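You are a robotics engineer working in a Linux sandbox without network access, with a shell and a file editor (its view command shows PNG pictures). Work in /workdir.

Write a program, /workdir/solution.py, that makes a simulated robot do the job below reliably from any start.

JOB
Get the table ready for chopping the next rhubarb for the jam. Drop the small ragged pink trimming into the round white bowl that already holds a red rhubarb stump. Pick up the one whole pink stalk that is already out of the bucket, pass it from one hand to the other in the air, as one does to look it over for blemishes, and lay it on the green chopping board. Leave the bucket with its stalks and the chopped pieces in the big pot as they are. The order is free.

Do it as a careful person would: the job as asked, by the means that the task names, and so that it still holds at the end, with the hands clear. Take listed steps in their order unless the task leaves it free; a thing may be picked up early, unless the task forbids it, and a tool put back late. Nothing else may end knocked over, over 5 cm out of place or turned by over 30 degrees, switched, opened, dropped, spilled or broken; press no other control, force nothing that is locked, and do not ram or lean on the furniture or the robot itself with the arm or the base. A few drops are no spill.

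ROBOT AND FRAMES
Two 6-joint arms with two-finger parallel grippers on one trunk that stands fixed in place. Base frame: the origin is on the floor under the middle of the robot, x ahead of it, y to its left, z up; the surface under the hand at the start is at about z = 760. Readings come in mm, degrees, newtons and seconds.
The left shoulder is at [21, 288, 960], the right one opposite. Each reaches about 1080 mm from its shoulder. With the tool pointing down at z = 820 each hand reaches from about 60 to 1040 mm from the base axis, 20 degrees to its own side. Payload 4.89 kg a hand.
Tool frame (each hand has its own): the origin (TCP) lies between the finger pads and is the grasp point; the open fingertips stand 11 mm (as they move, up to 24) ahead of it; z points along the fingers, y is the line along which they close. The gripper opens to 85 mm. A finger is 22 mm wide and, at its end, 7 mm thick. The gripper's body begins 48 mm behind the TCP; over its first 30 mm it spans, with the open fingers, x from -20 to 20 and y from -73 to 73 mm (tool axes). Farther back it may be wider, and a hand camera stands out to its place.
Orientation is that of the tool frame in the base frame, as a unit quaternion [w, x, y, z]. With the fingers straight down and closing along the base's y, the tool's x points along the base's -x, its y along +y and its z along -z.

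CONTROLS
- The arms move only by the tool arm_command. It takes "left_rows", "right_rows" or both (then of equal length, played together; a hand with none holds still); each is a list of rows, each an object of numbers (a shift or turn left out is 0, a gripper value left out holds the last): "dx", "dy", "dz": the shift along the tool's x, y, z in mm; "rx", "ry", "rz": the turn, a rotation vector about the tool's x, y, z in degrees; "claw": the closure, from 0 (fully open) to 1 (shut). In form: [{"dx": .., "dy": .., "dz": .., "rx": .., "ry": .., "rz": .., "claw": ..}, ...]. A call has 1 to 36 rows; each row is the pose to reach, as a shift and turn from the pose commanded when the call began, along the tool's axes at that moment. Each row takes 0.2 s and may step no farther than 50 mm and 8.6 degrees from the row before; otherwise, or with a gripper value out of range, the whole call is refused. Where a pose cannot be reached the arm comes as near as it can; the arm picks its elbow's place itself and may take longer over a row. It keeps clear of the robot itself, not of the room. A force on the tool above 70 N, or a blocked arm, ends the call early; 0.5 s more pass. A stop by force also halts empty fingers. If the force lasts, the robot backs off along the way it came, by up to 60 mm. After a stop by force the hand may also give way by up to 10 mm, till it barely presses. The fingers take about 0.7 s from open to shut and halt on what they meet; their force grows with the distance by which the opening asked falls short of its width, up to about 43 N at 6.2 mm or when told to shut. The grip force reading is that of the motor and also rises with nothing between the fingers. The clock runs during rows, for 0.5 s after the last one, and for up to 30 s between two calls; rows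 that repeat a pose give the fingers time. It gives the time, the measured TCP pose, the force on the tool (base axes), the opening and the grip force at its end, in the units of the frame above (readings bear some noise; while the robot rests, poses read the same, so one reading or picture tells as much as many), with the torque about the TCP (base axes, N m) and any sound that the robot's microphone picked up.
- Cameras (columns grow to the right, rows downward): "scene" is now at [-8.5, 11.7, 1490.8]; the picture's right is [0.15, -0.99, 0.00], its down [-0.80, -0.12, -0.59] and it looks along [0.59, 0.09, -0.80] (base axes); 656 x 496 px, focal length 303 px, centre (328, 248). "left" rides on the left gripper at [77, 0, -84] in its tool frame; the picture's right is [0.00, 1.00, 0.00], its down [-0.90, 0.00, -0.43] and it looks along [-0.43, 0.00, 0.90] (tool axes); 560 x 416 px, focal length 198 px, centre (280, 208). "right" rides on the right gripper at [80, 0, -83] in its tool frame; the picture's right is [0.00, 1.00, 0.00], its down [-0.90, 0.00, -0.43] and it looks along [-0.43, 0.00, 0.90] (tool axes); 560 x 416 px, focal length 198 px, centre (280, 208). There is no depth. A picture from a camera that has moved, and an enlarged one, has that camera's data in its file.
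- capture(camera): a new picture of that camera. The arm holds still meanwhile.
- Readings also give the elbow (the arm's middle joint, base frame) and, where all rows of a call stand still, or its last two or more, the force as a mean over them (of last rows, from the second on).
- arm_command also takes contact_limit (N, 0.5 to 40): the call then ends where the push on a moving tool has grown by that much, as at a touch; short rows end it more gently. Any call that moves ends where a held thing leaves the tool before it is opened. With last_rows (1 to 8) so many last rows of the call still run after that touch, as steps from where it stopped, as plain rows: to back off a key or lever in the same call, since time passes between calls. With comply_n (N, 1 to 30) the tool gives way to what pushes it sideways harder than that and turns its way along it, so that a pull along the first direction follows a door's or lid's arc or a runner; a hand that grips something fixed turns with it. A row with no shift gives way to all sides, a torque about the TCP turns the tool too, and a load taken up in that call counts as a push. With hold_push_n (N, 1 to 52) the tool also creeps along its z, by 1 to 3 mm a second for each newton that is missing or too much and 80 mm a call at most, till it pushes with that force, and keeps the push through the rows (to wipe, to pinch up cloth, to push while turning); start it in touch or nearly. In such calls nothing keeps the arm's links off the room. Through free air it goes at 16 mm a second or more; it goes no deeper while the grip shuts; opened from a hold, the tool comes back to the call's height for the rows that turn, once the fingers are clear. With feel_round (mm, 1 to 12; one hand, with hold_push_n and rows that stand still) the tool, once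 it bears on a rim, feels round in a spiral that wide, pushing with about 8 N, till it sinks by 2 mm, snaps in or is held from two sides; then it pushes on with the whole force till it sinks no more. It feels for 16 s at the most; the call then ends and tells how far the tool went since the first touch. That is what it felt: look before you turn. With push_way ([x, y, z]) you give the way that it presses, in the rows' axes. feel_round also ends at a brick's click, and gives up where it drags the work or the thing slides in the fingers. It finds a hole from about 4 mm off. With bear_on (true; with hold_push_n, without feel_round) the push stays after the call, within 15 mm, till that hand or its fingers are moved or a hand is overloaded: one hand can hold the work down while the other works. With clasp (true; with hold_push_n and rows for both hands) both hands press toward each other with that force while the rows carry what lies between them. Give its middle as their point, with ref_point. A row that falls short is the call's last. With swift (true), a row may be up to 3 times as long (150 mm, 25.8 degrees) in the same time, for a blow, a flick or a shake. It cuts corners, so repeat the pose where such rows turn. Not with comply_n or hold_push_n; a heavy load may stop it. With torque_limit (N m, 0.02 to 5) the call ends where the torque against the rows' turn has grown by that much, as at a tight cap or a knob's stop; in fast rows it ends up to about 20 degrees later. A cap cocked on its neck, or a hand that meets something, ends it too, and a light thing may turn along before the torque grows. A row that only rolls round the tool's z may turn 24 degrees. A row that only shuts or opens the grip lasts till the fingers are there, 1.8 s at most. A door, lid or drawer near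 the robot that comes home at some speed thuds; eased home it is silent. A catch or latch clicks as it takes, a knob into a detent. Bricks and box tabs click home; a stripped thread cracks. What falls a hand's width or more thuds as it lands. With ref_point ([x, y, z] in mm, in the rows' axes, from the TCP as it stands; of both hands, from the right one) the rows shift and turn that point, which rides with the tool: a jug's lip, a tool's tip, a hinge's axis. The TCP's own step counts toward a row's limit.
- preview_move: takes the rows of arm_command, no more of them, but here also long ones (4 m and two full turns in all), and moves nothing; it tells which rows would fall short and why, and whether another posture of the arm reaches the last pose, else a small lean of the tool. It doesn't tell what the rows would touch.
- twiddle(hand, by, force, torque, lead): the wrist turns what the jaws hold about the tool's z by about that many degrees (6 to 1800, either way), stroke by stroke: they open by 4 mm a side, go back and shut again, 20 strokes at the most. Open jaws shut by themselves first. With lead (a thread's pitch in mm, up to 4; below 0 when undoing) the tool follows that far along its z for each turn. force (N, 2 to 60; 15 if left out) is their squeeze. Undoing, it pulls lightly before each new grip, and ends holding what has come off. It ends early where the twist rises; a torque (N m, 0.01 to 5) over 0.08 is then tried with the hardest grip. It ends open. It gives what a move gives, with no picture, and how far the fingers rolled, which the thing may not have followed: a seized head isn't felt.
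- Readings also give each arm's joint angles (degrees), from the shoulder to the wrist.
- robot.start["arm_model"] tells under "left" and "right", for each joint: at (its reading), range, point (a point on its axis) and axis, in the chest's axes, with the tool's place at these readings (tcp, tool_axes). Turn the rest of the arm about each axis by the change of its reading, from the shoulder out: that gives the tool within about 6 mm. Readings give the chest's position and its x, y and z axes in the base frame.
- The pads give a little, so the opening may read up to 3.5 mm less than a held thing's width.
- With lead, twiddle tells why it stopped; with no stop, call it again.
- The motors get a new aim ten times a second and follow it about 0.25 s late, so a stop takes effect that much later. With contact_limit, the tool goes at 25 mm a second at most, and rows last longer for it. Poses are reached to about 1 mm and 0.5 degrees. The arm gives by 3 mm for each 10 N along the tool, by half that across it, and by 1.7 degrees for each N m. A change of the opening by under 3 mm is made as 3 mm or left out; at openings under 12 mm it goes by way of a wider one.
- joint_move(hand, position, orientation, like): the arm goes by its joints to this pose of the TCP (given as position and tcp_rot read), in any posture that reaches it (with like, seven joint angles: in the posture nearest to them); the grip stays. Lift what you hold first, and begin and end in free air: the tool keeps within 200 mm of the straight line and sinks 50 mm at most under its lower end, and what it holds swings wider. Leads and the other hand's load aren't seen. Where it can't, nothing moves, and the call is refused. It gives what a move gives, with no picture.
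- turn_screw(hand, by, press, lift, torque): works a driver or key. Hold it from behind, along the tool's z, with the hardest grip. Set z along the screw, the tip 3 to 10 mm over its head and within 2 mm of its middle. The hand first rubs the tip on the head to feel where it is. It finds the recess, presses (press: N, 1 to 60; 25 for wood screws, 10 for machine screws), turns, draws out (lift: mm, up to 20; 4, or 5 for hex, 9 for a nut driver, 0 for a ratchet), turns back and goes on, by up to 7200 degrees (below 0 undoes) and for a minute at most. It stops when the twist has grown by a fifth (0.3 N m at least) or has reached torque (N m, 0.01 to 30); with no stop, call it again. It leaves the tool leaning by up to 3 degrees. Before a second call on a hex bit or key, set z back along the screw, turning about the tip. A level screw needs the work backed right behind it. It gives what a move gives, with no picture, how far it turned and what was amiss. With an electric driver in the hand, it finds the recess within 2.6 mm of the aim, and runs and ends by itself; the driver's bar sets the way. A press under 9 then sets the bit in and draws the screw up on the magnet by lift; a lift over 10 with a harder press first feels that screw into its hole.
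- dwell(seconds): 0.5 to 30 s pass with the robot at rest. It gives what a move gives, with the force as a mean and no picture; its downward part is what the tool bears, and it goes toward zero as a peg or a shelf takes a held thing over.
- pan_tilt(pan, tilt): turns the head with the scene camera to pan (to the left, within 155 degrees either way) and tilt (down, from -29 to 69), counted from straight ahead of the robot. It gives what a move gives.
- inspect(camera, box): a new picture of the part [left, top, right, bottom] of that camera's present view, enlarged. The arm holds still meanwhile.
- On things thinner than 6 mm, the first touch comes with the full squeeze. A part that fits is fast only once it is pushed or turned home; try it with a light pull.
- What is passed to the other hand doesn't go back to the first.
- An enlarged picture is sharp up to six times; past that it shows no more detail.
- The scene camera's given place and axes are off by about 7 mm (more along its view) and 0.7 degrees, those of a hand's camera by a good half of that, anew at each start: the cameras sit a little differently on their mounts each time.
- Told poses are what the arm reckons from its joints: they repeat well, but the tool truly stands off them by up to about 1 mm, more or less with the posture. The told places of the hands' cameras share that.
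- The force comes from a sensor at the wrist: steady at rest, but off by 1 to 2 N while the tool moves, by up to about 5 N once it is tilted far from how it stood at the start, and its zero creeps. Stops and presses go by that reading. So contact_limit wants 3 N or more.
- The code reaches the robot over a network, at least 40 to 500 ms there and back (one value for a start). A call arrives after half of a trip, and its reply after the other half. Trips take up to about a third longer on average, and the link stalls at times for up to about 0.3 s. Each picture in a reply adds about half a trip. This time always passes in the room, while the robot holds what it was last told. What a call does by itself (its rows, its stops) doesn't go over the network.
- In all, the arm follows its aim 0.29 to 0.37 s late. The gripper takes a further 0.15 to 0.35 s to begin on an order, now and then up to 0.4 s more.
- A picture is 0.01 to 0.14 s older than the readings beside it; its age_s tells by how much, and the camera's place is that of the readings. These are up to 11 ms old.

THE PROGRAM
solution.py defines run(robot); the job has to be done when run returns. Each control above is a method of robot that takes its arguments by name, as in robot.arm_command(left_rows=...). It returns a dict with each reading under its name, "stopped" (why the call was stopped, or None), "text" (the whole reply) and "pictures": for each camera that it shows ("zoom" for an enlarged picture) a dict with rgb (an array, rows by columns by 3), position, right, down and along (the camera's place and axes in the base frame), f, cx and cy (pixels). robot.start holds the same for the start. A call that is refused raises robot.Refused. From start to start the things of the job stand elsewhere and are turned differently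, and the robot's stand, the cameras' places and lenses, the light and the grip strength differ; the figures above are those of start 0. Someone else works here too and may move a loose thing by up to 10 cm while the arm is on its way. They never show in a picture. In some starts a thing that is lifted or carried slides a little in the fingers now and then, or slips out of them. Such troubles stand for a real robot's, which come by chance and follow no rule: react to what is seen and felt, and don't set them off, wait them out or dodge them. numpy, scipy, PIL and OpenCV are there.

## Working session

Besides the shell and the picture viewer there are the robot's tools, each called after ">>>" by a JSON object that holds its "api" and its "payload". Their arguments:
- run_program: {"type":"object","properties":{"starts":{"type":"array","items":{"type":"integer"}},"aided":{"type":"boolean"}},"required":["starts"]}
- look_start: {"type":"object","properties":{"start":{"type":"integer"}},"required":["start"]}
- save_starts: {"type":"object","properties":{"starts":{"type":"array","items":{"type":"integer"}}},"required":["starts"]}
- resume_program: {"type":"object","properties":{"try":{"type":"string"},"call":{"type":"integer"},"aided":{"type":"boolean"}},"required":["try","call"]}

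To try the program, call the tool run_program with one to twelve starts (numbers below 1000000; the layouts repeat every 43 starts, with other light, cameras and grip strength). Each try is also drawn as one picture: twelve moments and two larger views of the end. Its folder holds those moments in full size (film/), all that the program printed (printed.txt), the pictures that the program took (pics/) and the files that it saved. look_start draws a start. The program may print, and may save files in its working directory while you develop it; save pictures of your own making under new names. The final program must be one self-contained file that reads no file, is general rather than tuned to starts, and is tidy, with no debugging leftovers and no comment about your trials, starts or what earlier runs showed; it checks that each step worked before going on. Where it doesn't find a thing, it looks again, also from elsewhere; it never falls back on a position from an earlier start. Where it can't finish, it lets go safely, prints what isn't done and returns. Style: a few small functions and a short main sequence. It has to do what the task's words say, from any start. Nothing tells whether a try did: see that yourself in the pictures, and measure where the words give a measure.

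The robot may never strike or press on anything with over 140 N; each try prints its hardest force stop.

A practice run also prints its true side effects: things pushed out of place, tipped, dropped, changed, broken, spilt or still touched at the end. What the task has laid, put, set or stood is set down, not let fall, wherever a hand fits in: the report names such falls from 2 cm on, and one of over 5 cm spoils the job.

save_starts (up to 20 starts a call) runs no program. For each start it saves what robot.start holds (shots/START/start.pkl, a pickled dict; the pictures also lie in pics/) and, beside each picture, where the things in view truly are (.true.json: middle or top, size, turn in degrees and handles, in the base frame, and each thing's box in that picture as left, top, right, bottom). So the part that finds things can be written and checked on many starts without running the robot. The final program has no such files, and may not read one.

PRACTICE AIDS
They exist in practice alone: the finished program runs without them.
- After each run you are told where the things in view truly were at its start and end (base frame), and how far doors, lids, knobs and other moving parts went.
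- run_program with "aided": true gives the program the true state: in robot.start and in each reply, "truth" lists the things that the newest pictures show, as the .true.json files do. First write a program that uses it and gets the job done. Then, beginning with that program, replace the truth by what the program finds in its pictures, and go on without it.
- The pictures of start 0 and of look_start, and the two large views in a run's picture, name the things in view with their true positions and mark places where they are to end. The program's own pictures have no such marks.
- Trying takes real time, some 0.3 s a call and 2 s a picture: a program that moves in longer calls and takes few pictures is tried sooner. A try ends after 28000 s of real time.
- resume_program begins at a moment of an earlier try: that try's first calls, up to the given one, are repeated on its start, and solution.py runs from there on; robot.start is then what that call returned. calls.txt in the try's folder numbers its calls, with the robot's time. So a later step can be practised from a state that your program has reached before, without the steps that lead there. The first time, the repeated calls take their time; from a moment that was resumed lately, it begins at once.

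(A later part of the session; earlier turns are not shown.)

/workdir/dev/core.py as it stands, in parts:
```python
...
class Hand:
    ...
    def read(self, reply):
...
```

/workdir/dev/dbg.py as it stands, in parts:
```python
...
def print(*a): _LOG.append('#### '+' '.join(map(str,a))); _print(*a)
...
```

>>> {"api": "run_program", "payload": {"starts": [4,8,26,9,27,31,6,3,7,14,21,48], "aided": true}}

```text
start 4: the program ran to its end; ended at 160 s after 83 calls; force stops 0; side effects: none; picture: runs/012_start4/film.png
truly, at the start (base frame, mm): rhubarb trimming middle [634.0, -136.0, 765.0], turned 170.0 degrees; scrap bowl middle [760.0, -130.0, 794.0], turned 90.0 degrees; rhubarb stalk middle [331.0, 357.0, 769.0], turned -93.0 degrees; chopping board middle [395.0, 6.0, 764.0], turned 5.0 degrees; rhubarb stalk middle [531.0, -423.0, 1023.0], turned 97.0 degrees; rhubarb stalk middle [546.0, -402.0, 959.0], turned 40.0 degrees; rhubarb stalk middle [577.0, -448.0, 959.0], turned -9.0 degrees; rhubarb stalk middle [452.0, -387.0, 962.0], turned 91.0 degrees; rhubarb stalk middle [590.0, -470.0, 988.0], turned 88.0 degrees; rhubarb stalk middle [511.0, -389.0, 902.0], turned 95.0 degrees; rhubarb stalk middle [589.0, -429.0, 907.0], turned 7.0 degrees; rhubarb stalk middle [488.0, -476.0, 996.0], turned 163.0 degrees; rhubarb stalk middle [568.0, -457.0, 897.0], turned 1.0 degrees; rhubarb stalk middle [615.0, -484.0, 933.0], turned -31.0 degrees; rhubarb stalk middle [521.0, -473.0, 934.0], turned 119.0 degrees; rhubarb stalk middle [547.0, -465.0, 913.0], turned -7.0 degrees
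truly, at the end (base frame, mm): rhubarb trimming middle [751.0, -129.0, 788.0], turned 157.0 degrees; scrap bowl middle [760.0, -130.0, 794.0], turned 90.0 degrees; rhubarb stalk middle [404.0, 21.0, 777.0], turned -143.0 degrees; chopping board middle [395.0, 6.0, 764.0], turned 5.0 degrees; rhubarb stalk middle [452.0, -387.0, 962.0], turned 91.0 degrees; sugar tub middle [610.0, 500.0, 833.0], turned 50.0 degrees; rhubarb stalk middle [437.0, -470.0, 1001.0], turned 152.0 degrees; rhubarb stalk middle [531.0, -423.0, 1023.0], turned 97.0 degrees
truly, parts that move: shutter button slides from 0 (shut) to 2 (open) mm: -0 at the start, -0 to -0 on the way, -0 at the end; bucket handle turns from 0 (shut) to 251 (open) degrees: -0 at the start, -0 to -0 on the way, -0 at the end
done: the trimming into the bowl
done: the stalk onto the board

start 8: the program ran to its end; ended at 149 s after 71 calls; force stops 0; side effects: none; picture: runs/012_start8/film.png
truly, at the start (base frame, mm): rhubarb trimming middle [661.0, -263.0, 765.0], turned 90.0 degrees; scrap bowl middle [810.0, -230.0, 794.0], turned 90.0 degrees; rhubarb stalk middle [425.0, 235.0, 769.0], turned 114.0 degrees; chopping board middle [474.0, -229.0, 764.0], turned 91.0 degrees; rhubarb stalk middle [502.0, -487.0, 962.0], turned 91.0 degrees; rhubarb stalk middle [581.0, -523.0, 1023.0], turned 97.0 degrees; rhubarb stalk middle [477.0, -561.0, 967.0], turned 109.0 degrees; rhubarb stalk middle [487.0, -570.0, 1001.0], turned 152.0 degrees; rhubarb stalk middle [596.0, -502.0, 959.0], turned 40.0 degrees; rhubarb stalk middle [561.0, -489.0, 902.0], turned 95.0 degrees; rhubarb stalk middle [527.0, -536.0, 901.0], turned 58.0 degrees; rhubarb stalk middle [538.0, -576.0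, 996.0], turned 163.0 degrees; stock pot middle [763.0, 74.0, 840.0], turned 94.0 degrees; rhubarb stalk middle [500.0, -602.0, 969.0], turned -155.0 degrees; rhubarb stalk middle [521.0, -596.0, 961.0], turned 115.0 degrees; rhubarb stalk middle [473.0, -615.0, 975.0], turned 180.0 degrees
truly, at the end (base frame, mm): rhubarb trimming middle [815.0, -238.0, 796.0], turned 87.0 degrees; scrap bowl middle [810.0, -230.0, 794.0], turned 90.0 degrees; rhubarb stalk middle [468.0, -226.0, 777.0], turned 59.0 degrees; chopping board middle [474.0, -229.0, 764.0], turned 91.0 degrees
truly, parts that move: shutter button slides from 0 (shut) to 2 (open) mm: -0 at the start, -0 to -0 on the way, -0 at the end; bucket handle turns from 0 (shut) to 251 (open) degrees: -0 at the start, -0 to -0 on the way, -0 at the end
done: the trimming into the bowl
done: the stalk onto the board

start 26: the program ran to its end; ended at 158 s after 83 calls; force stops 0; side effects: none; picture: runs/012_start26/film.png
truly, at the start (base frame, mm): rhubarb trimming middle [581.0, -183.0, 765.0], turned -169.0 degrees; scrap bowl middle [710.0, -180.0, 794.0], turned 90.0 degrees; rhubarb stalk middle [334.0, 218.0, 769.0], turned -148.0 degrees; chopping board middle [374.0, -179.0, 764.0], turned 91.0 degrees; rhubarb stalk middle [481.0, -473.0, 1023.0], turned 97.0 degrees; stock pot middle [663.0, 124.0, 840.0], turned 94.0 degrees; rhubarb stalk middle [496.0, -452.0, 959.0], turned 40.0 degrees; rhubarb piece middle [593.0, 118.0, 775.0], turned 90.0 degrees; rhubarb stalk middle [402.0, -437.0, 962.0], turned 91.0 degrees; rhubarb piece middle [628.0, 121.0, 775.0], turned 90.0 degrees; rhubarb stalk middle [527.0, -498.0, 959.0], turned -9.0 degrees; rhubarb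 piece middle [595.0, 84.0, 772.0], turned 90.0 degrees; rhubarb piece middle [631.0, 86.0, 773.0], turned 90.0 degrees; rhubarb piece middle [591.0, 153.0, 771.0], turned 90.0 degrees; rhubarb stalk middle [540.0, -520.0, 988.0], turned 88.0 degrees; rhubarb piece middle [626.0, 156.0, 772.0], turned 90.0 degrees
truly, at the end (base frame, mm): rhubarb trimming middle [711.0, -180.0, 794.0], turned -164.0 degrees; scrap bowl middle [710.0, -180.0, 794.0], turned 90.0 degrees; rhubarb stalk middle [362.0, -171.0, 777.0], turned -121.0 degrees; chopping board middle [374.0, -179.0, 764.0], turned 91.0 degrees; sugar tub middle [560.0, 450.0, 833.0], turned 50.0 degrees; rhubarb stalk middle [402.0, -437.0, 962.0], turned 91.0 degrees; rhubarb stalk middle [481.0, -473.0, 1023.0], turned 97.0 degrees; rhubarb stalk middle [387.0, -520.0, 1001.0], turned 152.0 degrees
truly, parts that move: shutter button slides from 0 (shut) to 2 (open) mm: -0 at the start, -0 to -0 on the way, -0 at the end; bucket handle turns from 0 (shut) to 251 (open) degrees: -0 at the start, -0 to -0 on the way, -0 at the end
done: the trimming into the bowl
done: the stalk onto the board

start 9: the program ran to its end; ended at 207 s after 95 calls; force stops 0; side effects: none; picture: runs/012_start9/film.png
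truly, at the start (base frame, mm): rhubarb trimming middle [675.0, -144.0, 765.0], turned -13.0 degrees; scrap bowl middle [810.0, -180.0, 794.0], turned 90.0 degrees; rhubarb stalk middle [443.0, 209.0, 769.0], turned -126.0 degrees; chopping board middle [474.0, -179.0, 764.0], turned 91.0 degrees; rhubarb stalk middle [502.0, -437.0, 962.0], turned 91.0 degrees; rhubarb stalk middle [581.0, -473.0, 1023.0], turned 97.0 degrees; rhubarb stalk middle [487.0, -520.0, 1001.0], turned 152.0 degrees; rhubarb stalk middle [477.0, -511.0, 967.0], turned 109.0 degrees; rhubarb stalk middle [596.0, -452.0, 959.0], turned 40.0 degrees; rhubarb stalk middle [561.0, -439.0, 902.0], turned 95.0 degrees; rhubarb stalk middle [538.0, -526.0, 996.0], turned 163.0 degrees; rhubarb stalk middle [527.0, -486.0, 901.0], turned 58.0 degrees; rhubarb stalk middle [500.0, -552.0, 969.0], turned -155.0 degrees; rhubarb stalk middle [521.0, -546.0, 961.0], turned 115.0 degrees; rhubarb stalk middle [479.0, -566.0, 991.0], turned 134.0 degrees; rhubarb stalk middle [473.0, -565.0, 975.0], turned 180.0 degrees
truly, at the end (base frame, mm): rhubarb trimming middle [804.0, -176.0, 789.0], turned -69.0 degrees; scrap bowl middle [810.0, -180.0, 794.0], turned 90.0 degrees; rhubarb stalk middle [465.0, -174.0, 777.0], turned -121.0 degrees; chopping board middle [474.0, -179.0, 764.0], turned 91.0 degrees
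truly, parts that move: bucket handle turns from 0 (shut) to 251 (open) degrees: -0 at the start, -0 to -0 on the way, -0 at the end; shutter button slides from 0 (shut) to 2 (open) mm: -0 at the start, -0 to -0 on the way, -0 at the end
done: the trimming into the bowl
done: the stalk onto the board

start 27: the program ran to its end; ended at 138 s after 70 calls; force stops 0; side effects: none; picture: runs/012_start27/film.png
truly, at the start (base frame, mm): rhubarb trimming middle [635.0, -152.0, 765.0], turned -178.0 degrees; scrap bowl middle [760.0, -180.0, 794.0], turned 90.0 degrees; rhubarb stalk middle [375.0, 226.0, 769.0], turned 61.0 degrees; chopping board middle [424.0, -179.0, 764.0], turned 91.0 degrees; rhubarb stalk middle [452.0, -437.0, 962.0], turned 91.0 degrees; rhubarb stalk middle [531.0, -473.0, 1023.0], turned 97.0 degrees; rhubarb stalk middle [546.0, -452.0, 959.0], turned 40.0 degrees; rhubarb stalk middle [437.0, -520.0, 1001.0], turned 152.0 degrees; rhubarb stalk middle [511.0, -439.0, 902.0], turned 95.0 degrees; rhubarb stalk middle [427.0, -511.0, 967.0], turned 109.0 degrees; stock pot middle [713.0, 124.0, 840.0], turned 94.0 degrees; rhubarb stalk middle [488.0, -526.0, 996.0], turned 163.0 degrees; rhubarb stalk middle [477.0, -486.0, 901.0], turned 58.0 degrees; rhubarb stalk middle [577.0, -498.0, 959.0], turned -9.0 degrees; rhubarb stalk middle [471.0, -546.0, 961.0], turned 115.0 degrees; rhubarb stalk middle [450.0, -552.0, 969.0], turned -155.0 degrees
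truly, at the end (base frame, mm): rhubarb trimming middle [765.0, -176.0, 794.0], turned -163.0 degrees; scrap bowl middle [760.0, -180.0, 794.0], turned 90.0 degrees; rhubarb stalk middle [406.0, -178.0, 777.0], turned 60.0 degrees; chopping board middle [424.0, -179.0, 764.0], turned 91.0 degrees; sugar tub middle [610.0, 450.0, 833.0], turned 50.0 degrees; rhubarb stalk middle [452.0, -437.0, 962.0], turned 91.0 degrees
truly, parts that move: shutter button slides from 0 (shut) to 2 (open) mm: -0 at the start, -0 to -0 on the way, -0 at the end; bucket handle turns from 0 (shut) to 251 (open) degrees: -0 at the start, -0 to -0 on the way, -0 at the end
done: the trimming into the bowl
done: the stalk onto the board

start 31: the program ran to its end; ended at 141 s after 71 calls; force stops 0; side effects: none; picture: runs/012_start31/film.png
truly, at the start (base frame, mm): rhubarb trimming middle [666.0, -223.0, 765.0], turned 168.0 degrees; scrap bowl middle [810.0, -230.0, 794.0], turned 90.0 degrees; rhubarb stalk middle [428.0, 253.0, 769.0], turned 84.0 degrees; chopping board middle [474.0, -229.0, 764.0], turned 91.0 degrees; rhubarb stalk middle [502.0, -487.0, 962.0], turned 91.0 degrees; rhubarb stalk middle [581.0, -523.0, 1023.0], turned 97.0 degrees; rhubarb stalk middle [477.0, -561.0, 967.0], turned 109.0 degrees; rhubarb stalk middle [487.0, -570.0, 1001.0], turned 152.0 degrees; rhubarb stalk middle [561.0, -489.0, 902.0], turned 95.0 degrees; rhubarb stalk middle [596.0, -502.0, 959.0], turned 40.0 degrees; rhubarb stalk middle [527.0, -536.0, 901.0], turned 58.0 degrees; rhubarb stalk middle [538.0, -576.0, 996.0], turned 163.0 degrees; rhubarb stalk middle [500.0, -602.0, 969.0], turned -155.0 degrees; rhubarb stalk middle [521.0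, -596.0, 961.0], turned 115.0 degrees; rhubarb stalk middle [479.0, -616.0, 991.0], turned 134.0 degrees; rhubarb stalk middle [473.0, -615.0, 975.0], turned 180.0 degrees
truly, at the end (base frame, mm): rhubarb trimming middle [821.0, -241.0, 793.0], turned 95.0 degrees; scrap bowl middle [810.0, -230.0, 794.0], turned 90.0 degrees; rhubarb stalk middle [459.0, -227.0, 777.0], turned 60.0 degrees; chopping board middle [474.0, -229.0, 764.0], turned 91.0 degrees
truly, parts that move: bucket handle turns from 0 (shut) to 251 (open) degrees: -0 at the start, -0 to -0 on the way, -0 at the end; shutter button slides from 0 (shut) to 2 (open) mm: -0 at the start, -0 to -0 on the way, -0 at the end
done: the trimming into the bowl
done: the stalk onto the board

start 6: the program ran to its end; ended at 141 s after 72 calls; force stops 0; side effects: none; picture: runs/012_start6/film.png
truly, at the start (base frame, mm): rhubarb trimming middle [561.0, -263.0, 765.0], turned 90.0 degrees; scrap bowl middle [710.0, -230.0, 794.0], turned 90.0 degrees; rhubarb stalk middle [325.0, 184.0, 769.0], turned 136.0 degrees; chopping board middle [374.0, -229.0, 764.0], turned 91.0 degrees; rhubarb stalk middle [402.0, -487.0, 962.0], turned 91.0 degrees; rhubarb stalk middle [461.0, -489.0, 902.0], turned 95.0 degrees; rhubarb stalk middle [496.0, -502.0, 959.0], turned 40.0 degrees; rhubarb stalk middle [377.0, -561.0, 967.0], turned 109.0 degrees; rhubarb stalk middle [387.0, -570.0, 1001.0], turned 152.0 degrees; stock pot middle [663.0, 74.0, 840.0], turned 94.0 degrees; rhubarb stalk middle [427.0, -536.0, 901.0], turned 58.0 degrees; rhubarb stalk middle [438.0, -576.0, 996.0], turned 163.0 degrees; rhubarb piece middle [628.0, 71.0, 775.0], turned 90.0 degrees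; rhubarb stalk middle [471.0, -573.0, 934.0], turned 119.0 degrees; rhubarb stalk middle [527.0, -548.0, 959.0], turned -9.0 degrees; rhubarb stalk middle [373.0, -615.0, 975.0], turned 180.0 degrees
truly, at the end (base frame, mm): rhubarb trimming middle [715.0, -237.0, 796.0], turned 89.0 degrees; scrap bowl middle [710.0, -230.0, 794.0], turned 90.0 degrees; rhubarb stalk middle [371.0, -227.0, 777.0], turned 60.0 degrees; chopping board middle [374.0, -229.0, 764.0], turned 91.0 degrees; sugar tub middle [560.0, 400.0, 833.0], turned 50.0 degrees; rhubarb stalk middle [402.0, -487.0, 962.0], turned 91.0 degrees
truly, parts that move: shutter button slides from 0 (shut) to 2 (open) mm: -0 at the start, -0 to -0 on the way, -0 at the end; bucket handle turns from 0 (shut) to 251 (open) degrees: -0 at the start, -0 to -0 on the way, -0 at the end
done: the trimming into the bowl
done: the stalk onto the board

start 3: the program ran to its end; ended at 180 s after 82 calls; force stops 0; side effects: none; picture: runs/012_start3/film.png
truly, at the start (base frame, mm): rhubarb trimming middle [613.0, -94.0, 765.0], turned -24.0 degrees; scrap bowl middle [760.0, -130.0, 794.0], turned 90.0 degrees; rhubarb stalk middle [353.0, 224.0, 769.0], turned 103.0 degrees; chopping board middle [424.0, -129.0, 764.0], turned 91.0 degrees; rhubarb stalk middle [452.0, -387.0, 962.0], turned 91.0 degrees; rhubarb stalk middle [531.0, -423.0, 1023.0], turned 97.0 degrees; rhubarb stalk middle [437.0, -470.0, 1001.0], turned 152.0 degrees; rhubarb stalk middle [546.0, -402.0, 959.0], turned 40.0 degrees; rhubarb stalk middle [427.0, -461.0, 967.0], turned 109.0 degrees; rhubarb stalk middle [488.0, -476.0, 996.0], turned 163.0 degrees; rhubarb stalk middle [511.0,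 -389.0, 902.0], turned 95.0 degrees; rhubarb stalk middle [477.0, -436.0, 901.0], turned 58.0 degrees; rhubarb stalk middle [577.0, -448.0, 959.0], turned -9.0 degrees; rhubarb stalk middle [471.0, -496.0, 961.0], turned 115.0 degrees; rhubarb stalk middle [450.0, -502.0, 969.0], turned -155.0 degrees; rhubarb stalk middle [429.0, -516.0, 991.0], turned 134.0 degrees
truly, at the end (base frame, mm): rhubarb trimming middle [753.0, -122.0, 789.0], turned -64.0 degrees; scrap bowl middle [760.0, -130.0, 794.0], turned 90.0 degrees; rhubarb stalk middle [408.0, -126.0, 777.0], turned 60.0 degrees; chopping board middle [424.0, -129.0, 764.0], turned 91.0 degrees; rhubarb stalk middle [452.0, -387.0, 962.0], turned 91.0 degrees; rhubarb stalk middle [437.0, -470.0, 1001.0], turned 152.0 degrees; sugar tub middle [610.0, 500.0, 833.0], turned 50.0 degrees; rhubarb stalk middle [531.0, -423.0, 1023.0], turned 97.0 degrees
truly, parts that move: shutter button slides from 0 (shut) to 2 (open) mm: -0 at the start, -0 to -0 on the way, -0 at the end; bucket handle turns from 0 (shut) to 251 (open) degrees: -0 at the start, -0 to -0 on the way, -0 at the end
done: the trimming into the bowl
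done: the stalk onto the board

start 7: the program ran to its end; ended at 131 s after 70 calls; force stops 0; side effects: none; picture: runs/012_start7/film.png
truly, at the start (base frame, mm): rhubarb trimming middle [598.0, -92.0, 765.0], turned 5.0 degrees; scrap bowl middle [760.0, -130.0, 794.0], turned 90.0 degrees; rhubarb stalk middle [316.0, 221.0, 769.0], turned 94.0 degrees; chopping board middle [424.0, -129.0, 764.0], turned 91.0 degrees; rhubarb stalk middle [590.0, -470.0, 988.0], turned 88.0 degrees; rhubarb stalk middle [577.0, -448.0, 959.0], turned -9.0 degrees; rhubarb stalk middle [531.0, -423.0, 1023.0], turned 97.0 degrees; rhubarb stalk middle [546.0, -402.0, 959.0], turned 40.0 degrees; rhubarb stalk middle [615.0, -484.0, 933.0], turned -31.0 degrees; rhubarb stalk middle [589.0, -429.0, 907.0], turned 7.0 degrees; rhubarb stalk middle [568.0, -457.0, 897.0], turned 1.0 degrees; stock pot middle [713.0, 174.0, 840.0], turned 94.0 degrees; rhubarb stalk middle [547.0, -465.0, 913.0], turned -7.0 degrees; bucket handle middle [592.0, -479.0, 885.0], turned to -0.0 degrees (shut 0.0, open 251.0); rhubarb stalk middle [615.0, -490.0, 874.0], turned -22.0 degrees; rhubarb stalk middle [511.0, -389.0, 902.0], turned 95.0 degrees
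truly, at the end (base frame, mm): rhubarb trimming middle [752.0, -125.0, 789.0], turned -48.0 degrees; scrap bowl middle [760.0, -130.0, 794.0], turned 90.0 degrees; rhubarb stalk middle [411.0, -128.0, 777.0], turned 59.0 degrees; chopping board middle [424.0, -129.0, 764.0], turned 91.0 degrees; rhubarb stalk middle [452.0, -387.0, 962.0], turned 91.0 degrees; rhubarb stalk middle [437.0, -470.0, 1001.0], turned 152.0 degrees; sugar tub middle [610.0, 500.0, 833.0], turned 50.0 degrees; rhubarb stalk middle [531.0, -423.0, 1023.0], turned 97.0 degrees; rhubarb stalk middle [427.0, -461.0, 967.0], turned 109.0 degrees
truly, parts that move: bucket handle turns from 0 (shut) to 251 (open) degrees: -0 at the start, -0 to -0 on the way, -0 at the end; shutter button slides from 0 (shut) to 2 (open) mm: -0 at the start, -0 to -0 on the way, -0 at the end
done: the trimming into the bowl
done: the stalk onto the board

start 14: the program ran to its end; ended at 128 s after 70 calls; force stops 0; side effects: none; picture: runs/012_start14/film.png
truly, at the start (base frame, mm): rhubarb trimming middle [550.0, -134.0, 765.0], turned -174.0 degrees; scrap bowl middle [710.0, -180.0, 794.0], turned 90.0 degrees; rhubarb stalk middle [335.0, 254.0, 769.0], turned 26.0 degrees; chopping board middle [374.0, -179.0, 764.0], turned 91.0 degrees; rhubarb stalk middle [481.0, -473.0, 1023.0], turned 97.0 degrees; rhubarb stalk middle [496.0, -452.0, 959.0], turned 40.0 degrees; rhubarb stalk middle [527.0, -498.0, 959.0], turned -9.0 degrees; rhubarb stalk middle [540.0, -520.0, 988.0], turned 88.0 degrees; rhubarb stalk middle [402.0, -437.0, 962.0], turned 91.0 degrees; rhubarb stalk middle [539.0, -479.0, 907.0], turned 7.0 degrees; rhubarb stalk middle [461.0,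 -439.0, 902.0], turned 95.0 degrees; rhubarb stalk middle [565.0, -534.0, 933.0], turned -31.0 degrees; rhubarb stalk middle [518.0, -507.0, 897.0], turned 1.0 degrees; rhubarb stalk middle [497.0, -515.0, 913.0], turned -7.0 degrees; rhubarb stalk middle [438.0, -526.0, 996.0], turned 163.0 degrees; rhubarb stalk middle [471.0, -523.0, 934.0], turned 119.0 degrees
truly, at the end (base frame, mm): rhubarb trimming middle [702.0, -184.0, 789.0], turned 165.0 degrees; scrap bowl middle [710.0, -180.0, 794.0], turned 90.0 degrees; rhubarb stalk middle [357.0, -179.0, 777.0], turned 59.0 degrees; chopping board middle [374.0, -179.0, 764.0], turned 91.0 degrees; sugar tub middle [560.0, 450.0, 833.0], turned 50.0 degrees; rhubarb stalk middle [402.0, -437.0, 962.0], turned 91.0 degrees; rhubarb stalk middle [481.0, -473.0, 1023.0], turned 97.0 degrees; rhubarb stalk middle [387.0, -520.0, 1001.0], turned 152.0 degrees
truly, parts that move: shutter button slides from 0 (shut) to 2 (open) mm: -0 at the start, -0 to -0 on the way, -0 at the end; bucket handle turns from 0 (shut) to 251 (open) degrees: -0 at the start, -0 to -0 on the way, -0 at the end
done: the trimming into the bowl
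done: the stalk onto the board

start 21: the program ran to its end; ended at 130 s after 71 calls; force stops 0; side effects: none; picture: runs/012_start21/film.png
truly, at the start (base frame, mm): rhubarb trimming middle [658.0, -133.0, 765.0], turned 34.0 degrees; scrap bowl middle [810.0, -180.0, 794.0], turned 90.0 degrees; rhubarb stalk middle [437.0, 200.0, 769.0], turned -133.0 degrees; chopping board middle [474.0, -178.0, 764.0], turned 91.0 degrees; rhubarb stalk middle [596.0, -452.0, 959.0], turned 40.0 degrees; rhubarb stalk middle [581.0, -473.0, 1023.0], turned 97.0 degrees; rhubarb stalk middle [627.0, -498.0, 959.0], turned -9.0 degrees; rhubarb stalk middle [640.0, -520.0, 988.0], turned 88.0 degrees; rhubarb stalk middle [639.0, -479.0, 907.0], turned 7.0 degrees; rhubarb stalk middle [665.0, -534.0, 933.0], turned -31.0 degrees; rhubarb stalk middle [561.0, -438.0, 902.0], turned 95.0 degrees; rhubarb stalk middle [619.0, -506.0, 897.0], turned 1.0 degrees; rhubarb stalk middle [502.0, -437.0, 962.0], turned 91.0 degrees; rhubarb stalk middle [597.0, -515.0, 913.0], turned -7.0 degrees; rhubarb stalk middle [572.0, -522.0, 934.0], turned 119.0 degrees; bucket handle middle [642.0, -529.0, 885.0], turned to -0.0 degrees (shut 0.0, open 251.0)
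truly, at the end (base frame, mm): rhubarb trimming middle [817.0, -193.0, 794.0], turned 76.0 degrees; scrap bowl middle [810.0, -180.0, 794.0], turned 90.0 degrees; rhubarb stalk middle [456.0, -181.0, 777.0], turned -121.0 degrees; chopping board middle [474.0, -178.0, 764.0], turned 91.0 degrees
truly, parts that move: bucket handle turns from 0 (shut) to 251 (open) degrees: -0 at the start, -0 to -0 on the way, -0 at the end; shutter button slides from 0 (shut) to 2 (open) mm: -0 at the start, -0 to -0 on the way, -0 at the end
done: the trimming into the bowl
done: the stalk onto the board

start 48: the program ran to its end; ended at 145 s after 71 calls; force stops 0; side effects: none; picture: runs/012_start48/film.png
truly, at the start (base frame, mm): rhubarb trimming middle [618.0, -172.0, 765.0], turned 64.0 degrees; scrap bowl middle [760.0, -230.0, 794.0], turned 90.0 degrees; rhubarb stalk middle [396.0, 180.0, 769.0], turned -158.0 degrees; chopping board middle [424.0, -229.0, 764.0], turned 91.0 degrees; stock pot middle [713.0, 74.0, 840.0], turned 94.0 degrees; rhubarb stalk middle [452.0, -487.0, 962.0], turned 91.0 degrees; rhubarb piece middle [678.0, 71.0, 775.0], turned 90.0 degrees; rhubarb stalk middle [531.0, -523.0, 1023.0], turned 97.0 degrees; rhubarb piece middle [676.0, 106.0, 772.0], turned 90.0 degrees; rhubarb piece middle [681.0, 36.0, 773.0], turned 90.0 degrees; rhubarb piece middle [713.0, 73.0, 771.0], turned 90.0 degrees; rhubarb piece middle [711.0, 108.0, 772.0], turned 90.0 degrees; rhubarb piece middle [715.0, 38.0, 772.0], turned 90.0 degrees; rhubarb stalk middle [546.0, -502.0, 959.0], turned 40.0 degrees; rhubarb piece middle [708.0, 143.0, 772.0], turned 90.0 degrees; rhubarb piece middle [718.0, 4.0, 773.0], turned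 90.0 degrees
truly, at the end (base frame, mm): rhubarb trimming middle [763.0, -241.0, 797.0], turned 68.0 degrees; scrap bowl middle [760.0, -230.0, 794.0], turned 90.0 degrees; rhubarb stalk middle [403.0, -227.0, 777.0], turned -121.0 degrees; chopping board middle [424.0, -229.0, 764.0], turned 91.0 degrees; sugar tub middle [610.0, 400.0, 833.0], turned 50.0 degrees
truly, parts that move: shutter button slides from 0 (shut) to 2 (open) mm: -0 at the start, -0 to -0 on the way, -0 at the end; bucket handle turns from 0 (shut) to 251 (open) degrees: -0 at the start, -0 to -0 on the way, -0 at the end
done: the trimming into the bowl
done: the stalk onto the board
```

```bash
cd /workdir; cat > dev/brief.py <<'E'
import sys,re,glob
for f in sorted(glob.glob(f'/workdir/runs/{sys.argv[1]}_*/log.txt')):
    L=open(f).read().split('\n'); out=[]; last={}
    for i,l in enumerate(L):
        m=re.match(r'(\d+) t[\d.]+ (left|right) \[(.*?)\] q\[(.*?)\] gap ([\d.]+) F\[(.*?)\] ?(.*)',l)
        if m:
            n,h,p,q,g,F,ex=m.groups(); g=float(g)
            if 'force on the tool changed' in ex: out.append(f'T{p.split()[2]}')
            ex=re.sub(r'stopped in row \d+ \(\w+ hand\): the force on the tool changed.*','',ex).replace('feel','').strip(' |')
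            if ex: out.append(f'[{n}: {ex[:70]}]')
            if g<40 and abs(g-last.get(h,85))>0.9: out.append(f'{h[0]}g{g}')
            if max(abs(float(x)) for x in F.split())>3.5: out.append(f'F{F}')
            if abs(float(q.split()[6]))>160: out.append('roll'+q.split()[6])
            last[h]=g
        elif '####' in l and 'done:' not in l[:11]: out.append(l[5:])
        elif 'inbowl' in l: out.append(l.strip())
        elif '-> None' in l: out.append(l.strip().replace(' -> None','?').replace('find_',''))
        elif 'held_stalk' in l: out.append('p'+l.split()[-1])
        if i>8:
            for m in re.finditer(r'<(bowl|board) (.*?)>',l): out.append(f'<{l.split()[0]} {m.group(1)} {m.group(2)}>')
    print(f.split('/')[-2][4:],' '.join(out))
E
python dev/brief.py 012; grep -v 'capture scene$' runs/012_start9/log.txt | sed -n '8,60p' | cut -c1-150
```

```text
start14 T780 lg28.4 F-1 1 4 inbowl 344 672 T780 rg16.7 p-3.6 lg17.3 T798
start21 bowl? T780 lg25.5 inbowl 363 107 T780 rg16.8 p2.2 lg16.8 T800 stalk?
start26 lg0.0 T789 T781 lg27.5 inbowl 532 733 T779 rg16.7 p2.8 lg16.4 T794 stalk?
start27 T780 lg26.4 inbowl 567 40 T779 rg16.7 p-2.5 lg16.7 T794
start3 lg0.0 T788 F4 0 5 T780 lg25.1 inbowl 477 550 T781 rg16.8 p-0.4 lg16.8 T794
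start31 T780 lg25.2 inbowl 427 517 T779 rg16.8 p-6.5 lg16.8 T795 stalk?
start4 lg0.0 bowl? T790 T781 lg26.8 inbowl 405 646 T780 rg17.2 p1.3 lg16.7 T794 stalk?
start48 bowl? T779 lg25.7 inbowl 365 556 T779 rg17.2 p-1.6 lg16.8 T794 stalk?
start6 bucket? bowl? bowl? T780 lg28.0 inbowl 647 409 T779 rg16.8 p-0.9 lg16.8 T794 stalk?
start7 bucket? T781 lg27.3 inbowl 467 562 T779 rg16.7 p-1.6 lg16.7 T794
start8 bowl? T780 lg27.5 inbowl 537 395 T780 rg16.7 p-2.0 lg16.7 T795 stalk?
start9 lg0.0 bowl? T790 F4 -0 7 lg0.0 bowl? T790 F4 -1 7 T780 lg25.7 inbowl 346 571 T779 rg16.7 p1.3 lg16.5 T794 stalk?
7 t14.8 right [348 -75 1320] q[33 -3 0 66 63 90 33] gap 85.3 F[0 -0 0] 
8 t17.6 right [250 -250 1320] q[10 -28 0 83 54 90 -20] gap 85.3 F[0 0 0] 
      find_bucket -> [537 -521 980]
      find_pot -> [740 133 920]
      find_bowl -> [785 -160 828]
      find_trimming -> [668 -115 768] ax -96 pitch 0.0
      plan_trimming -> [666 -129 789] [-45 0 8] [0]
13 t25.5 left [551 -29 988] q[28 22 0 87 113 83 -17] gap 0.0 F[-0 0 0] 
14 t28.0 left [666 -115 893] q[30 46 0 63 113 83 -15] gap 0.0 F[-0 -0 0] 
15 capture left
      find_trimming -> [685 -125 768] ax -96 pitch 0.0
      find_bowl -> None
      plan_trimming -> [683 -140 789] [-45 0 8] [0]
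16 t30.6 left [684 -133 833] q[30 53 0 60 117 83 -14] gap 0.0 F[-0 -0 0] 
17 capture left
      find_trimming -> [684 -124 768] ax -104 pitch 0.0
18 t33.6 left [682 -137 803] q[31 55 0 61 120 83 -14] gap 0.0 F[-0 -0 0] feel 
19 t35.7 left [683 -138 790] q[31 56 0 61 121 83 -14] gap 0.0 F[0 -0 2] feel stopped in row 6 (left hand): the force on the tool changed by as much as
20 t39.8 left [625 -140 785] q[33 51 0 72 128 83 -12] gap 0.0 F[4 -0 7] 
21 t41.9 left [622 -126 876] q[32 43 0 71 119 83 -12] gap 0.0 F[-0 -0 -1] 
22 t44.2 left [586 -92 989] q[31 31 0 74 110 83 -13] gap 0.0 F[0 -0 -0] 
23 t50.0 left [400 480 1201] q[-33 -23 0 99 77 90 -78] gap 84.8 F[-0 -0 -0] 
24 capture scene <trimming [660 -146 765] y-8 t3>
      find_trimming -> [670 -125 768] ax -88 pitch 0.0
      plan_trimming -> [671 -140 789] [-45 0 8] [0]
25 t56.2 left [560 -38 988] q[28 24 0 85 112 83 -16] gap 0.0 F[-0 -0 -0] 
26 t58.8 left [671 -125 893] q[30 47 0 61 112 83 -14] gap 0.0 F[-0 0 0] 
27 capture left
      find_trimming -> [670 -127 768] ax -92 pitch 0.0
      find_bowl -> None
      plan_trimming -> [669 -142 789] [-45 0 8] [0]
28 t61.4 left [669 -136 833] q[31 51 0 63 118 83 -14] gap 0.0 F[-0 -1 0] 
29 capture left
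      find_trimming -> [668 -125 768] ax -72 pitch 0.0
30 t64.4 left [669 -138 802] q[31 54 0 63 121 83 -14] gap 0.0 F[-0 -0 0] feel 
31 t66.3 left [668 -139 790] q[31 54 0 64 122 83 -14] gap 0.0 F[-0 -0 1] feel stopped in row 5 (left hand): the force on the tool changed by as much a
32 t70.4 left [610 -137 785] q[33 49 0 75 129 83 -11] gap 0.0 F[4 -1 7] 
33 t72.6 left [608 -124 875] q[33 42 0 74 120 83 -12] gap 0.0 F[-0 -0 -0] 
34 t74.9 left [572 -88 990] q[32 29 0 77 111 83 -13] gap 0.0 F[0 -0 -1] 
35 t80.5 left [400 479 1200] q[-33 -22 0 99 77 90 -78] gap 85.3 F[-0 -1 -0] 
36 capture scene <trimming [648 -146 765] y-7 t3>
      find_trimming -> [658 -127 768] ax -92 pitch 0.0
      plan_trimming -> [659 -129 780] [-80 1 -5] [58]
37 t86.5 left [549 -27 990] q[32 26 0 79 102 94 -48] gap 58.3 F[-0 1 0] 
38 t89.2 left [660 -138 884] q[35 54 0 48 98 94 -45] gap 58.3 F[-0 1 0] 
39 capture left
      find_trimming -> [659 -128 768] ax -92 pitch 0.0
      find_bowl -> [806 -181 828]
      plan_trimming -> [659 -131 781] [-80 2 -10] [58]
40 t91.5 left [662 -138 826] q[36 59 0 45 98 97 -44] gap 58.3 F[0 0 0] 
41 capture left
      find_trimming -> [659 -127 768] ax -88 pitch 0.0
42 t94.6 left [659 -133 795] q[35 60 0 49 102 97 -45] gap 58.3 F[-0 0 1] feel 
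```

```bash
cd /workdir; ls; ls dev; wc -l dev/*.py; cat dev/build.sh; cat dev/p1_head.py dev/p2_see.py
```

```text
dev
pics
runs
shots
solution.py
start0
v
aided0.py
brief.py
build.sh
common.py
core.py
dbg.py
ev1.py
exp1.py
lib0.py
p1_head.py
p2_see.py
p3_move.py
p4_job.py
t.py
   89 dev/aided0.py
   21 dev/brief.py
   43 dev/common.py
  771 dev/core.py
   45 dev/dbg.py
   17 dev/ev1.py
   35 dev/exp1.py
   23 dev/lib0.py
   73 dev/p1_head.py
  177 dev/p2_see.py
  162 dev/p3_move.py
  359 dev/p4_job.py
   19 dev/t.py
 1834 total
cd /workdir/dev; cat p1_head.py p2_see.py p3_move.py p4_job.py > core.py
if [ "$1" = final ]; then cp core.py ../solution.py; else cat core.py dbg.py > ../solution.py; fi
"""Drop the rhubarb trimming into the scrap bowl, then pass the loose stalk from
the right hand to the left in the air and lay it on the chopping board.

Lengths are in mm and angles in degrees, in the base frame unless said otherwise.
"""
from collections import namedtuple
from itertools import product

import cv2
import numpy as np
from scipy import ndimage
from scipy.spatial.transform import Rotation

TABLE = 760.0
UP = np.array([0.0, 0.0, 1.0])

# Sizes of the things.
STALK_LENGTH = 340.0
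BOARD_LENGTH, BOARD_WIDTH, BOARD_HEIGHT = 298.0, 205.0, 8.0
BOWL_RADIUS, BOWL_HEIGHT = 75.0, 68.0
POT_RADIUS, POT_HEIGHT, POT_HANDLE = 116.0, 160.0, 55.0
BUCKET_RADIUS, BUCKET_HEIGHT = 125.0, 220.0
STALKS_REACH = 420.0            # the wrists keep this far from the bucket's middle if they can

# The robot.
FULL_GAP, EMPTY_GAP = 85.0, 0.5
WRIST_BACK, WRIST_ASIDE, WRIST_LINK = 242.0, 134.0, 100.0
EASY_STRETCH, EASY_ROLL = 785.0, 150.0

# Heights of the TCP.
OVER_STALKS, OVER_POT, OVER_BOWL, OVER_BOARD = TABLE + 560, TABLE + 230, TABLE + 160, TABLE + 110

OPEN_GAP = 58.0
GRIP_OFFSET = {"right": 45.0, "left": 55.0}     # from the stalk's middle
GRIP_LEAN = {"right": 0, "left": -15}           # outward, to leave room for the other hand
TRIES = 6

Thing = namedtuple("Thing", "centre axis")      # axis: unit vector along its length
Blob = namedtuple("Blob", "centre axis length width area mask")
Plan = namedtuple("Plan", "position pose gap")


class Trouble(Exception):
    """A step did not work out."""


def heading(angle):
    return np.array([np.cos(np.radians(angle)), np.sin(np.radians(angle)), 0.0])


def bearing(vector):
    return np.degrees(np.arctan2(vector[1], vector[0]))


def at_height(point, z):
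    return np.array([point[0], point[1], z])


def level(vector):
    """The horizontal unit vector in the direction of this one."""
    return heading(bearing(vector))


def apart(a, b):
    """Horizontal distance."""
    return np.linalg.norm(np.asarray(a)[..., :2] - np.asarray(b)[..., :2], axis=-1)


def alike(a, b, distance, angle):
    """Whether two sightings of a long thing agree."""
    return apart(a.centre, b.centre) < distance and abs(a.axis @ b.axis) > np.cos(np.radians(angle))


# ---------------------------------------------------------------- seeing

class View:
    """A picture laid onto a plane, with its colours sorted into masks."""

    def __init__(self, picture, centre, span, cell=2.0, axes=((1, 0, 0), (0, 1, 0))):
        self.cell = cell
        rows, columns = (np.arange(-s / 2, s / 2, cell) for s in span)
        self.points = centre + rows[:, None, None] * axes[0] + columns[:, None] * axes[1]
        rays = self.points - picture["position"]
        depth = np.maximum(rays @ picture["along"], 1e-3)
        u = picture["cx"] - 0.5 + picture["f"] * (rays @ picture["right"]) / depth
        v = picture["cy"] - 0.5 + picture["f"] * (rays @ picture["down"]) / depth
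        image = cv2.GaussianBlur(np.asarray(picture["rgb"], np.float32), (0, 0), 0.8)
        self.seen = (u > 0) & (u < image.shape[1] - 1) & (v > 0) & (v < image.shape[0] - 1)
        colours = cv2.remap(image, u.astype(np.float32), v.astype(np.float32), cv2.INTER_LINEAR)
        self.sort_colours(colours, image)

    def sort_colours(self, colours, image):
        """The table's wood is the reference for brightness and hue."""
        r, g, b = image.reshape(-1, 3).T
        wood = image.reshape(-1, 3)[(r > 50) & (g < 0.55 * r) & (g > 1.3 * b)]
        wood = np.median(wood, axis=0) if len(wood) > 500 else np.array([130.0, 53.0, 26.0])
        r, g, b = np.moveaxis(colours / wood[0], -1, 0)
        self.light = r
        self.redness = (r - g) / (r + 0.02)
        self.rosiness = (b - g) / np.maximum(r - g, 0.05) - (wood[2] - wood[1]) / (wood[0] - wood[1])
        self.wood = (self.rosiness < 0.2) & (self.redness > 0.45) & (r > 0.4)
        self.pink = (self.rosiness > 0.27) & (self.redness > 0.42) & (r > 0.3)
        self.brown = (self.redness > 0.1) & (self.redness < 0.48) & (r > 0.22) & (r < 1.0) & (b < g)
        self.green = (g > 0.92 * r) & (g > 1.6 * b) & (g > 0.4)
        self.grey = (abs(self.redness) < 0.2) & (b > 0.62 * g) & (b < 1.2 * g) & (g > 0.2)
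        self.white = self.grey & (g > 0.55)

    def disc(self, radius):
        return cv2.getStructuringElement(cv2.MORPH_ELLIPSE, (2 * int(radius / self.cell) + 1,) * 2)

    def tidy(self, mask, close=0, strip=0):
        """Fill gaps up to the one radius, then strip off parts under the other."""
        mask = cv2.morphologyEx(mask.astype(np.uint8), cv2.MORPH_CLOSE, self.disc(close))
        return cv2.morphologyEx(mask, cv2.MORPH_OPEN, self.disc(strip)) > 0

    def blob(self, mask):
        points = self.points[mask]
        mean = points.mean(axis=0)
        axes = np.linalg.eigh(np.cov(points.T))[1]
        along, across = (points - mean) @ axes[:, 2], (points - mean) @ axes[:, 1]
        centre = mean + axes[:, 2] * (along.max() + along.min()) / 2
        return Blob(centre, axes[:, 2], np.ptp(along), 3.5 * across.std(),
                    len(points) * self.cell ** 2, mask)

    def blobs(self, mask, least):
        """The mask's connected parts of at least this area, largest first."""
        labels, _ = ndimage.label(mask)
        areas = np.bincount(labels[mask], minlength=1) * self.cell ** 2
        return [self.blob(labels == k) for k in np.argsort(-areas) if areas[k] >= least]

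    def around(self, mask, radius):
        return (cv2.dilate(mask.astype(np.uint8), self.disc(radius)) > 0) & ~mask


def find_rim(view, mask, radius, least, contents=None):
    """The centre of the circle of about this radius that best bounds a patch of the mask and holds the contents."""
    reach = int(1.2 * radius / view.cell)
    steps = np.arange(-reach, reach + 1) * view.cell
    distance = np.hypot(steps[:, None], steps)

    def share(of, inner, outer):
        ring = ((distance >= inner) & (distance < outer)).astype(np.float32)
        return cv2.filter2D(of.astype(np.float32), -1, ring / ring.sum(), borderType=cv2.BORDER_CONSTANT)

    score = np.max([share(mask, r - 8, r - 1) - share(mask, r, r + 7) for r in radius * np.array([1, 1.04, 1.08])], axis=0)
    score = np.minimum(score, 1.2 * share(mask, 0.55 * radius, radius))
    if contents is not None:
        score[share(contents, 0, 0.8 * radius) < 0.004] = 0
    best = np.unravel_index(score.argmax(), score.shape)
    return view.points[best] if score[best] > least else None


def find_bowl(picture, near, span):
    """The white bowl with something red in it: the middle of its rim."""
    view = View(picture, at_height(near, TABLE + BOWL_HEIGHT), span)
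    red = (view.rosiness > 0.25) & (view.redness > 0.33) & (view.light > 0.2)
    return find_rim(view, view.white & (view.light > 0.7), BOWL_RADIUS, 0.38, red)


def find_pot(picture, near, span):
    """The middle of the pot's rim."""
    view = View(picture, at_height(near, TABLE + POT_HEIGHT), span, cell=3.0)
    return find_rim(view, view.grey, POT_RADIUS, 0.4)


def find_bucket(picture, near, span):
    """The bucket's middle, behind the rim where its white wall meets the dark stalks."""
    view = View(picture, at_height(near, TABLE + BUCKET_HEIGHT), span, cell=3.0)
    stalks = view.tidy((view.rosiness > 0.15) & (view.redness > 0.4) & (view.light < 0.8), close=6, strip=15)
    wall = view.tidy(view.white, close=3, strip=6)
    meeting = np.prod([ndimage.gaussian_filter(m * 1.0, 25 / view.cell) for m in (stalks, wall)], axis=0)
    if meeting.max() < 0.04:
        return None
    rim = max(view.blobs(meeting > 0.6 * meeting.max(), 30), key=lambda b: meeting[b.mask].sum())
    middle = view.points[rim.mask].mean(axis=0)
    return middle + 0.85 * BUCKET_RADIUS * level(middle - picture["position"])


def find_board(picture, near, span):
    """The green board without its tab; things may hide parts of it."""
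    view = View(picture, at_height(near, TABLE + BOARD_HEIGHT), span)
    patches = view.blobs(view.tidy(view.green, close=14, strip=14), 2000)
    if not patches:
        return None
    points = np.vstack([view.points[p.mask] for p in patches if apart(p.centre, patches[0].centre) < 0.8 * BOARD_LENGTH])
    angle = cv2.minAreaRect(points[:, :2].astype(np.float32))[2]
    centre, sides = np.zeros(3), []
    for axis in (heading(angle), heading(angle + 90)):
        counts, edges = np.histogram(points @ axis, bins=int(np.ptp(points @ axis) / 4))
        full = np.flatnonzero(counts * view.cell ** 2 / 4 > 75)
        low, high = (edges[full[0]], edges[full[-1] + 1]) if len(full) else (0, 0)
        centre += axis * (low + high) / 2
        sides.append(high - low)
    if abs(max(sides) - BOARD_LENGTH) > 25 or abs(min(sides) - BOARD_WIDTH) > 25:
        return None
    return Thing(at_height(centre, TABLE + BOARD_HEIGHT), heading(angle + 90 * np.argmax(sides)))


def find_stalk(picture, near, span):
    """The one whole stalk that lies by itself."""
    view = View(picture, at_height(near, TABLE + 12), span)
    rods = [b for b in view.blobs(view.tidy(view.pink, close=5, strip=4), 2500)
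            if 0.85 < b.length / STALK_LENGTH < 1.15 and b.width < 36]
    if not rods:
        return None
    rod = max(rods, key=lambda b: np.median(view.rosiness[b.mask]))
    return Thing(rod.centre, rod.axis)


def find_trimming(picture, near, span):
    """The trimming on the table: the middle of its small pink end, and the way to its brown body."""
    view = View(picture, at_height(near, TABLE + 8), span, cell=1.5)
    best, best_score = None, 0.35
    for tip in view.blobs(view.tidy(view.pink & (view.rosiness > 0.33), close=2, strip=3), 200):
        border = view.around(tip.mask, 25)
        close = apart(view.points, tip.centre) < 80
        in_the_open = (view.wood | view.green)[close].mean() > 0.3 and view.pink[border].mean() < 0.15
        if tip.area > 1800 or tip.length > 70 or view.white[border].mean() > 0.4 or not in_the_open:
            continue
        offsets, brown = view.points[close] - tip.centre, view.brown[close]
        for angle in range(0, 360, 4):
            along, across = offsets @ heading(angle), abs(offsets @ heading(angle + 90))
            body = (along > 22) & (along < 56)
            on, beside = body & (across < 15), body & (across > 22) & (across < 36)
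            score = (brown[on].sum() - brown[beside].sum()) * view.cell ** 2 / (34 * 30)
            if score > best_score:
                best, best_score = Thing(tip.centre, heading(angle)), score
    return best


def find_held_stalk(picture, grip, outward):
    """The free end of a held stalk and its direction, in the upright plane through the fingers."""
    view = View(picture, grip + 170 * outward - 25 * UP, (300, 240), axes=(outward, UP))
    rods = [b for b in view.blobs(view.tidy(view.pink, close=5, strip=5), 1500) if b.length > 80 and b.width < 60]
    if not rods:
        return None
    axis = rods[0].axis * np.sign(rods[0].axis @ outward)
    return Thing(rods[0].centre + (rods[0].length - STALK_LENGTH) / 2 * axis, axis)


def trimming_in_bowl(picture, bowl):
    """Whether the bowl shows the trimming's bright pink or its brown besides the dark stump."""
    view = View(picture, at_height(bowl, TABLE + BOWL_HEIGHT), (2 * BOWL_RADIUS,) * 2, cell=1.0)
    inside = apart(view.points, bowl) < BOWL_RADIUS - 4
    pink = view.tidy(view.pink & (view.light > 0.9) & inside, strip=2)
    brown = view.tidy(view.brown & (view.redness > 0.22) & (view.rosiness < 0.15) & inside, strip=3)
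    note('inbowl', pink.sum(), brown.sum())
    return pink.sum() + brown.sum() > 300
```

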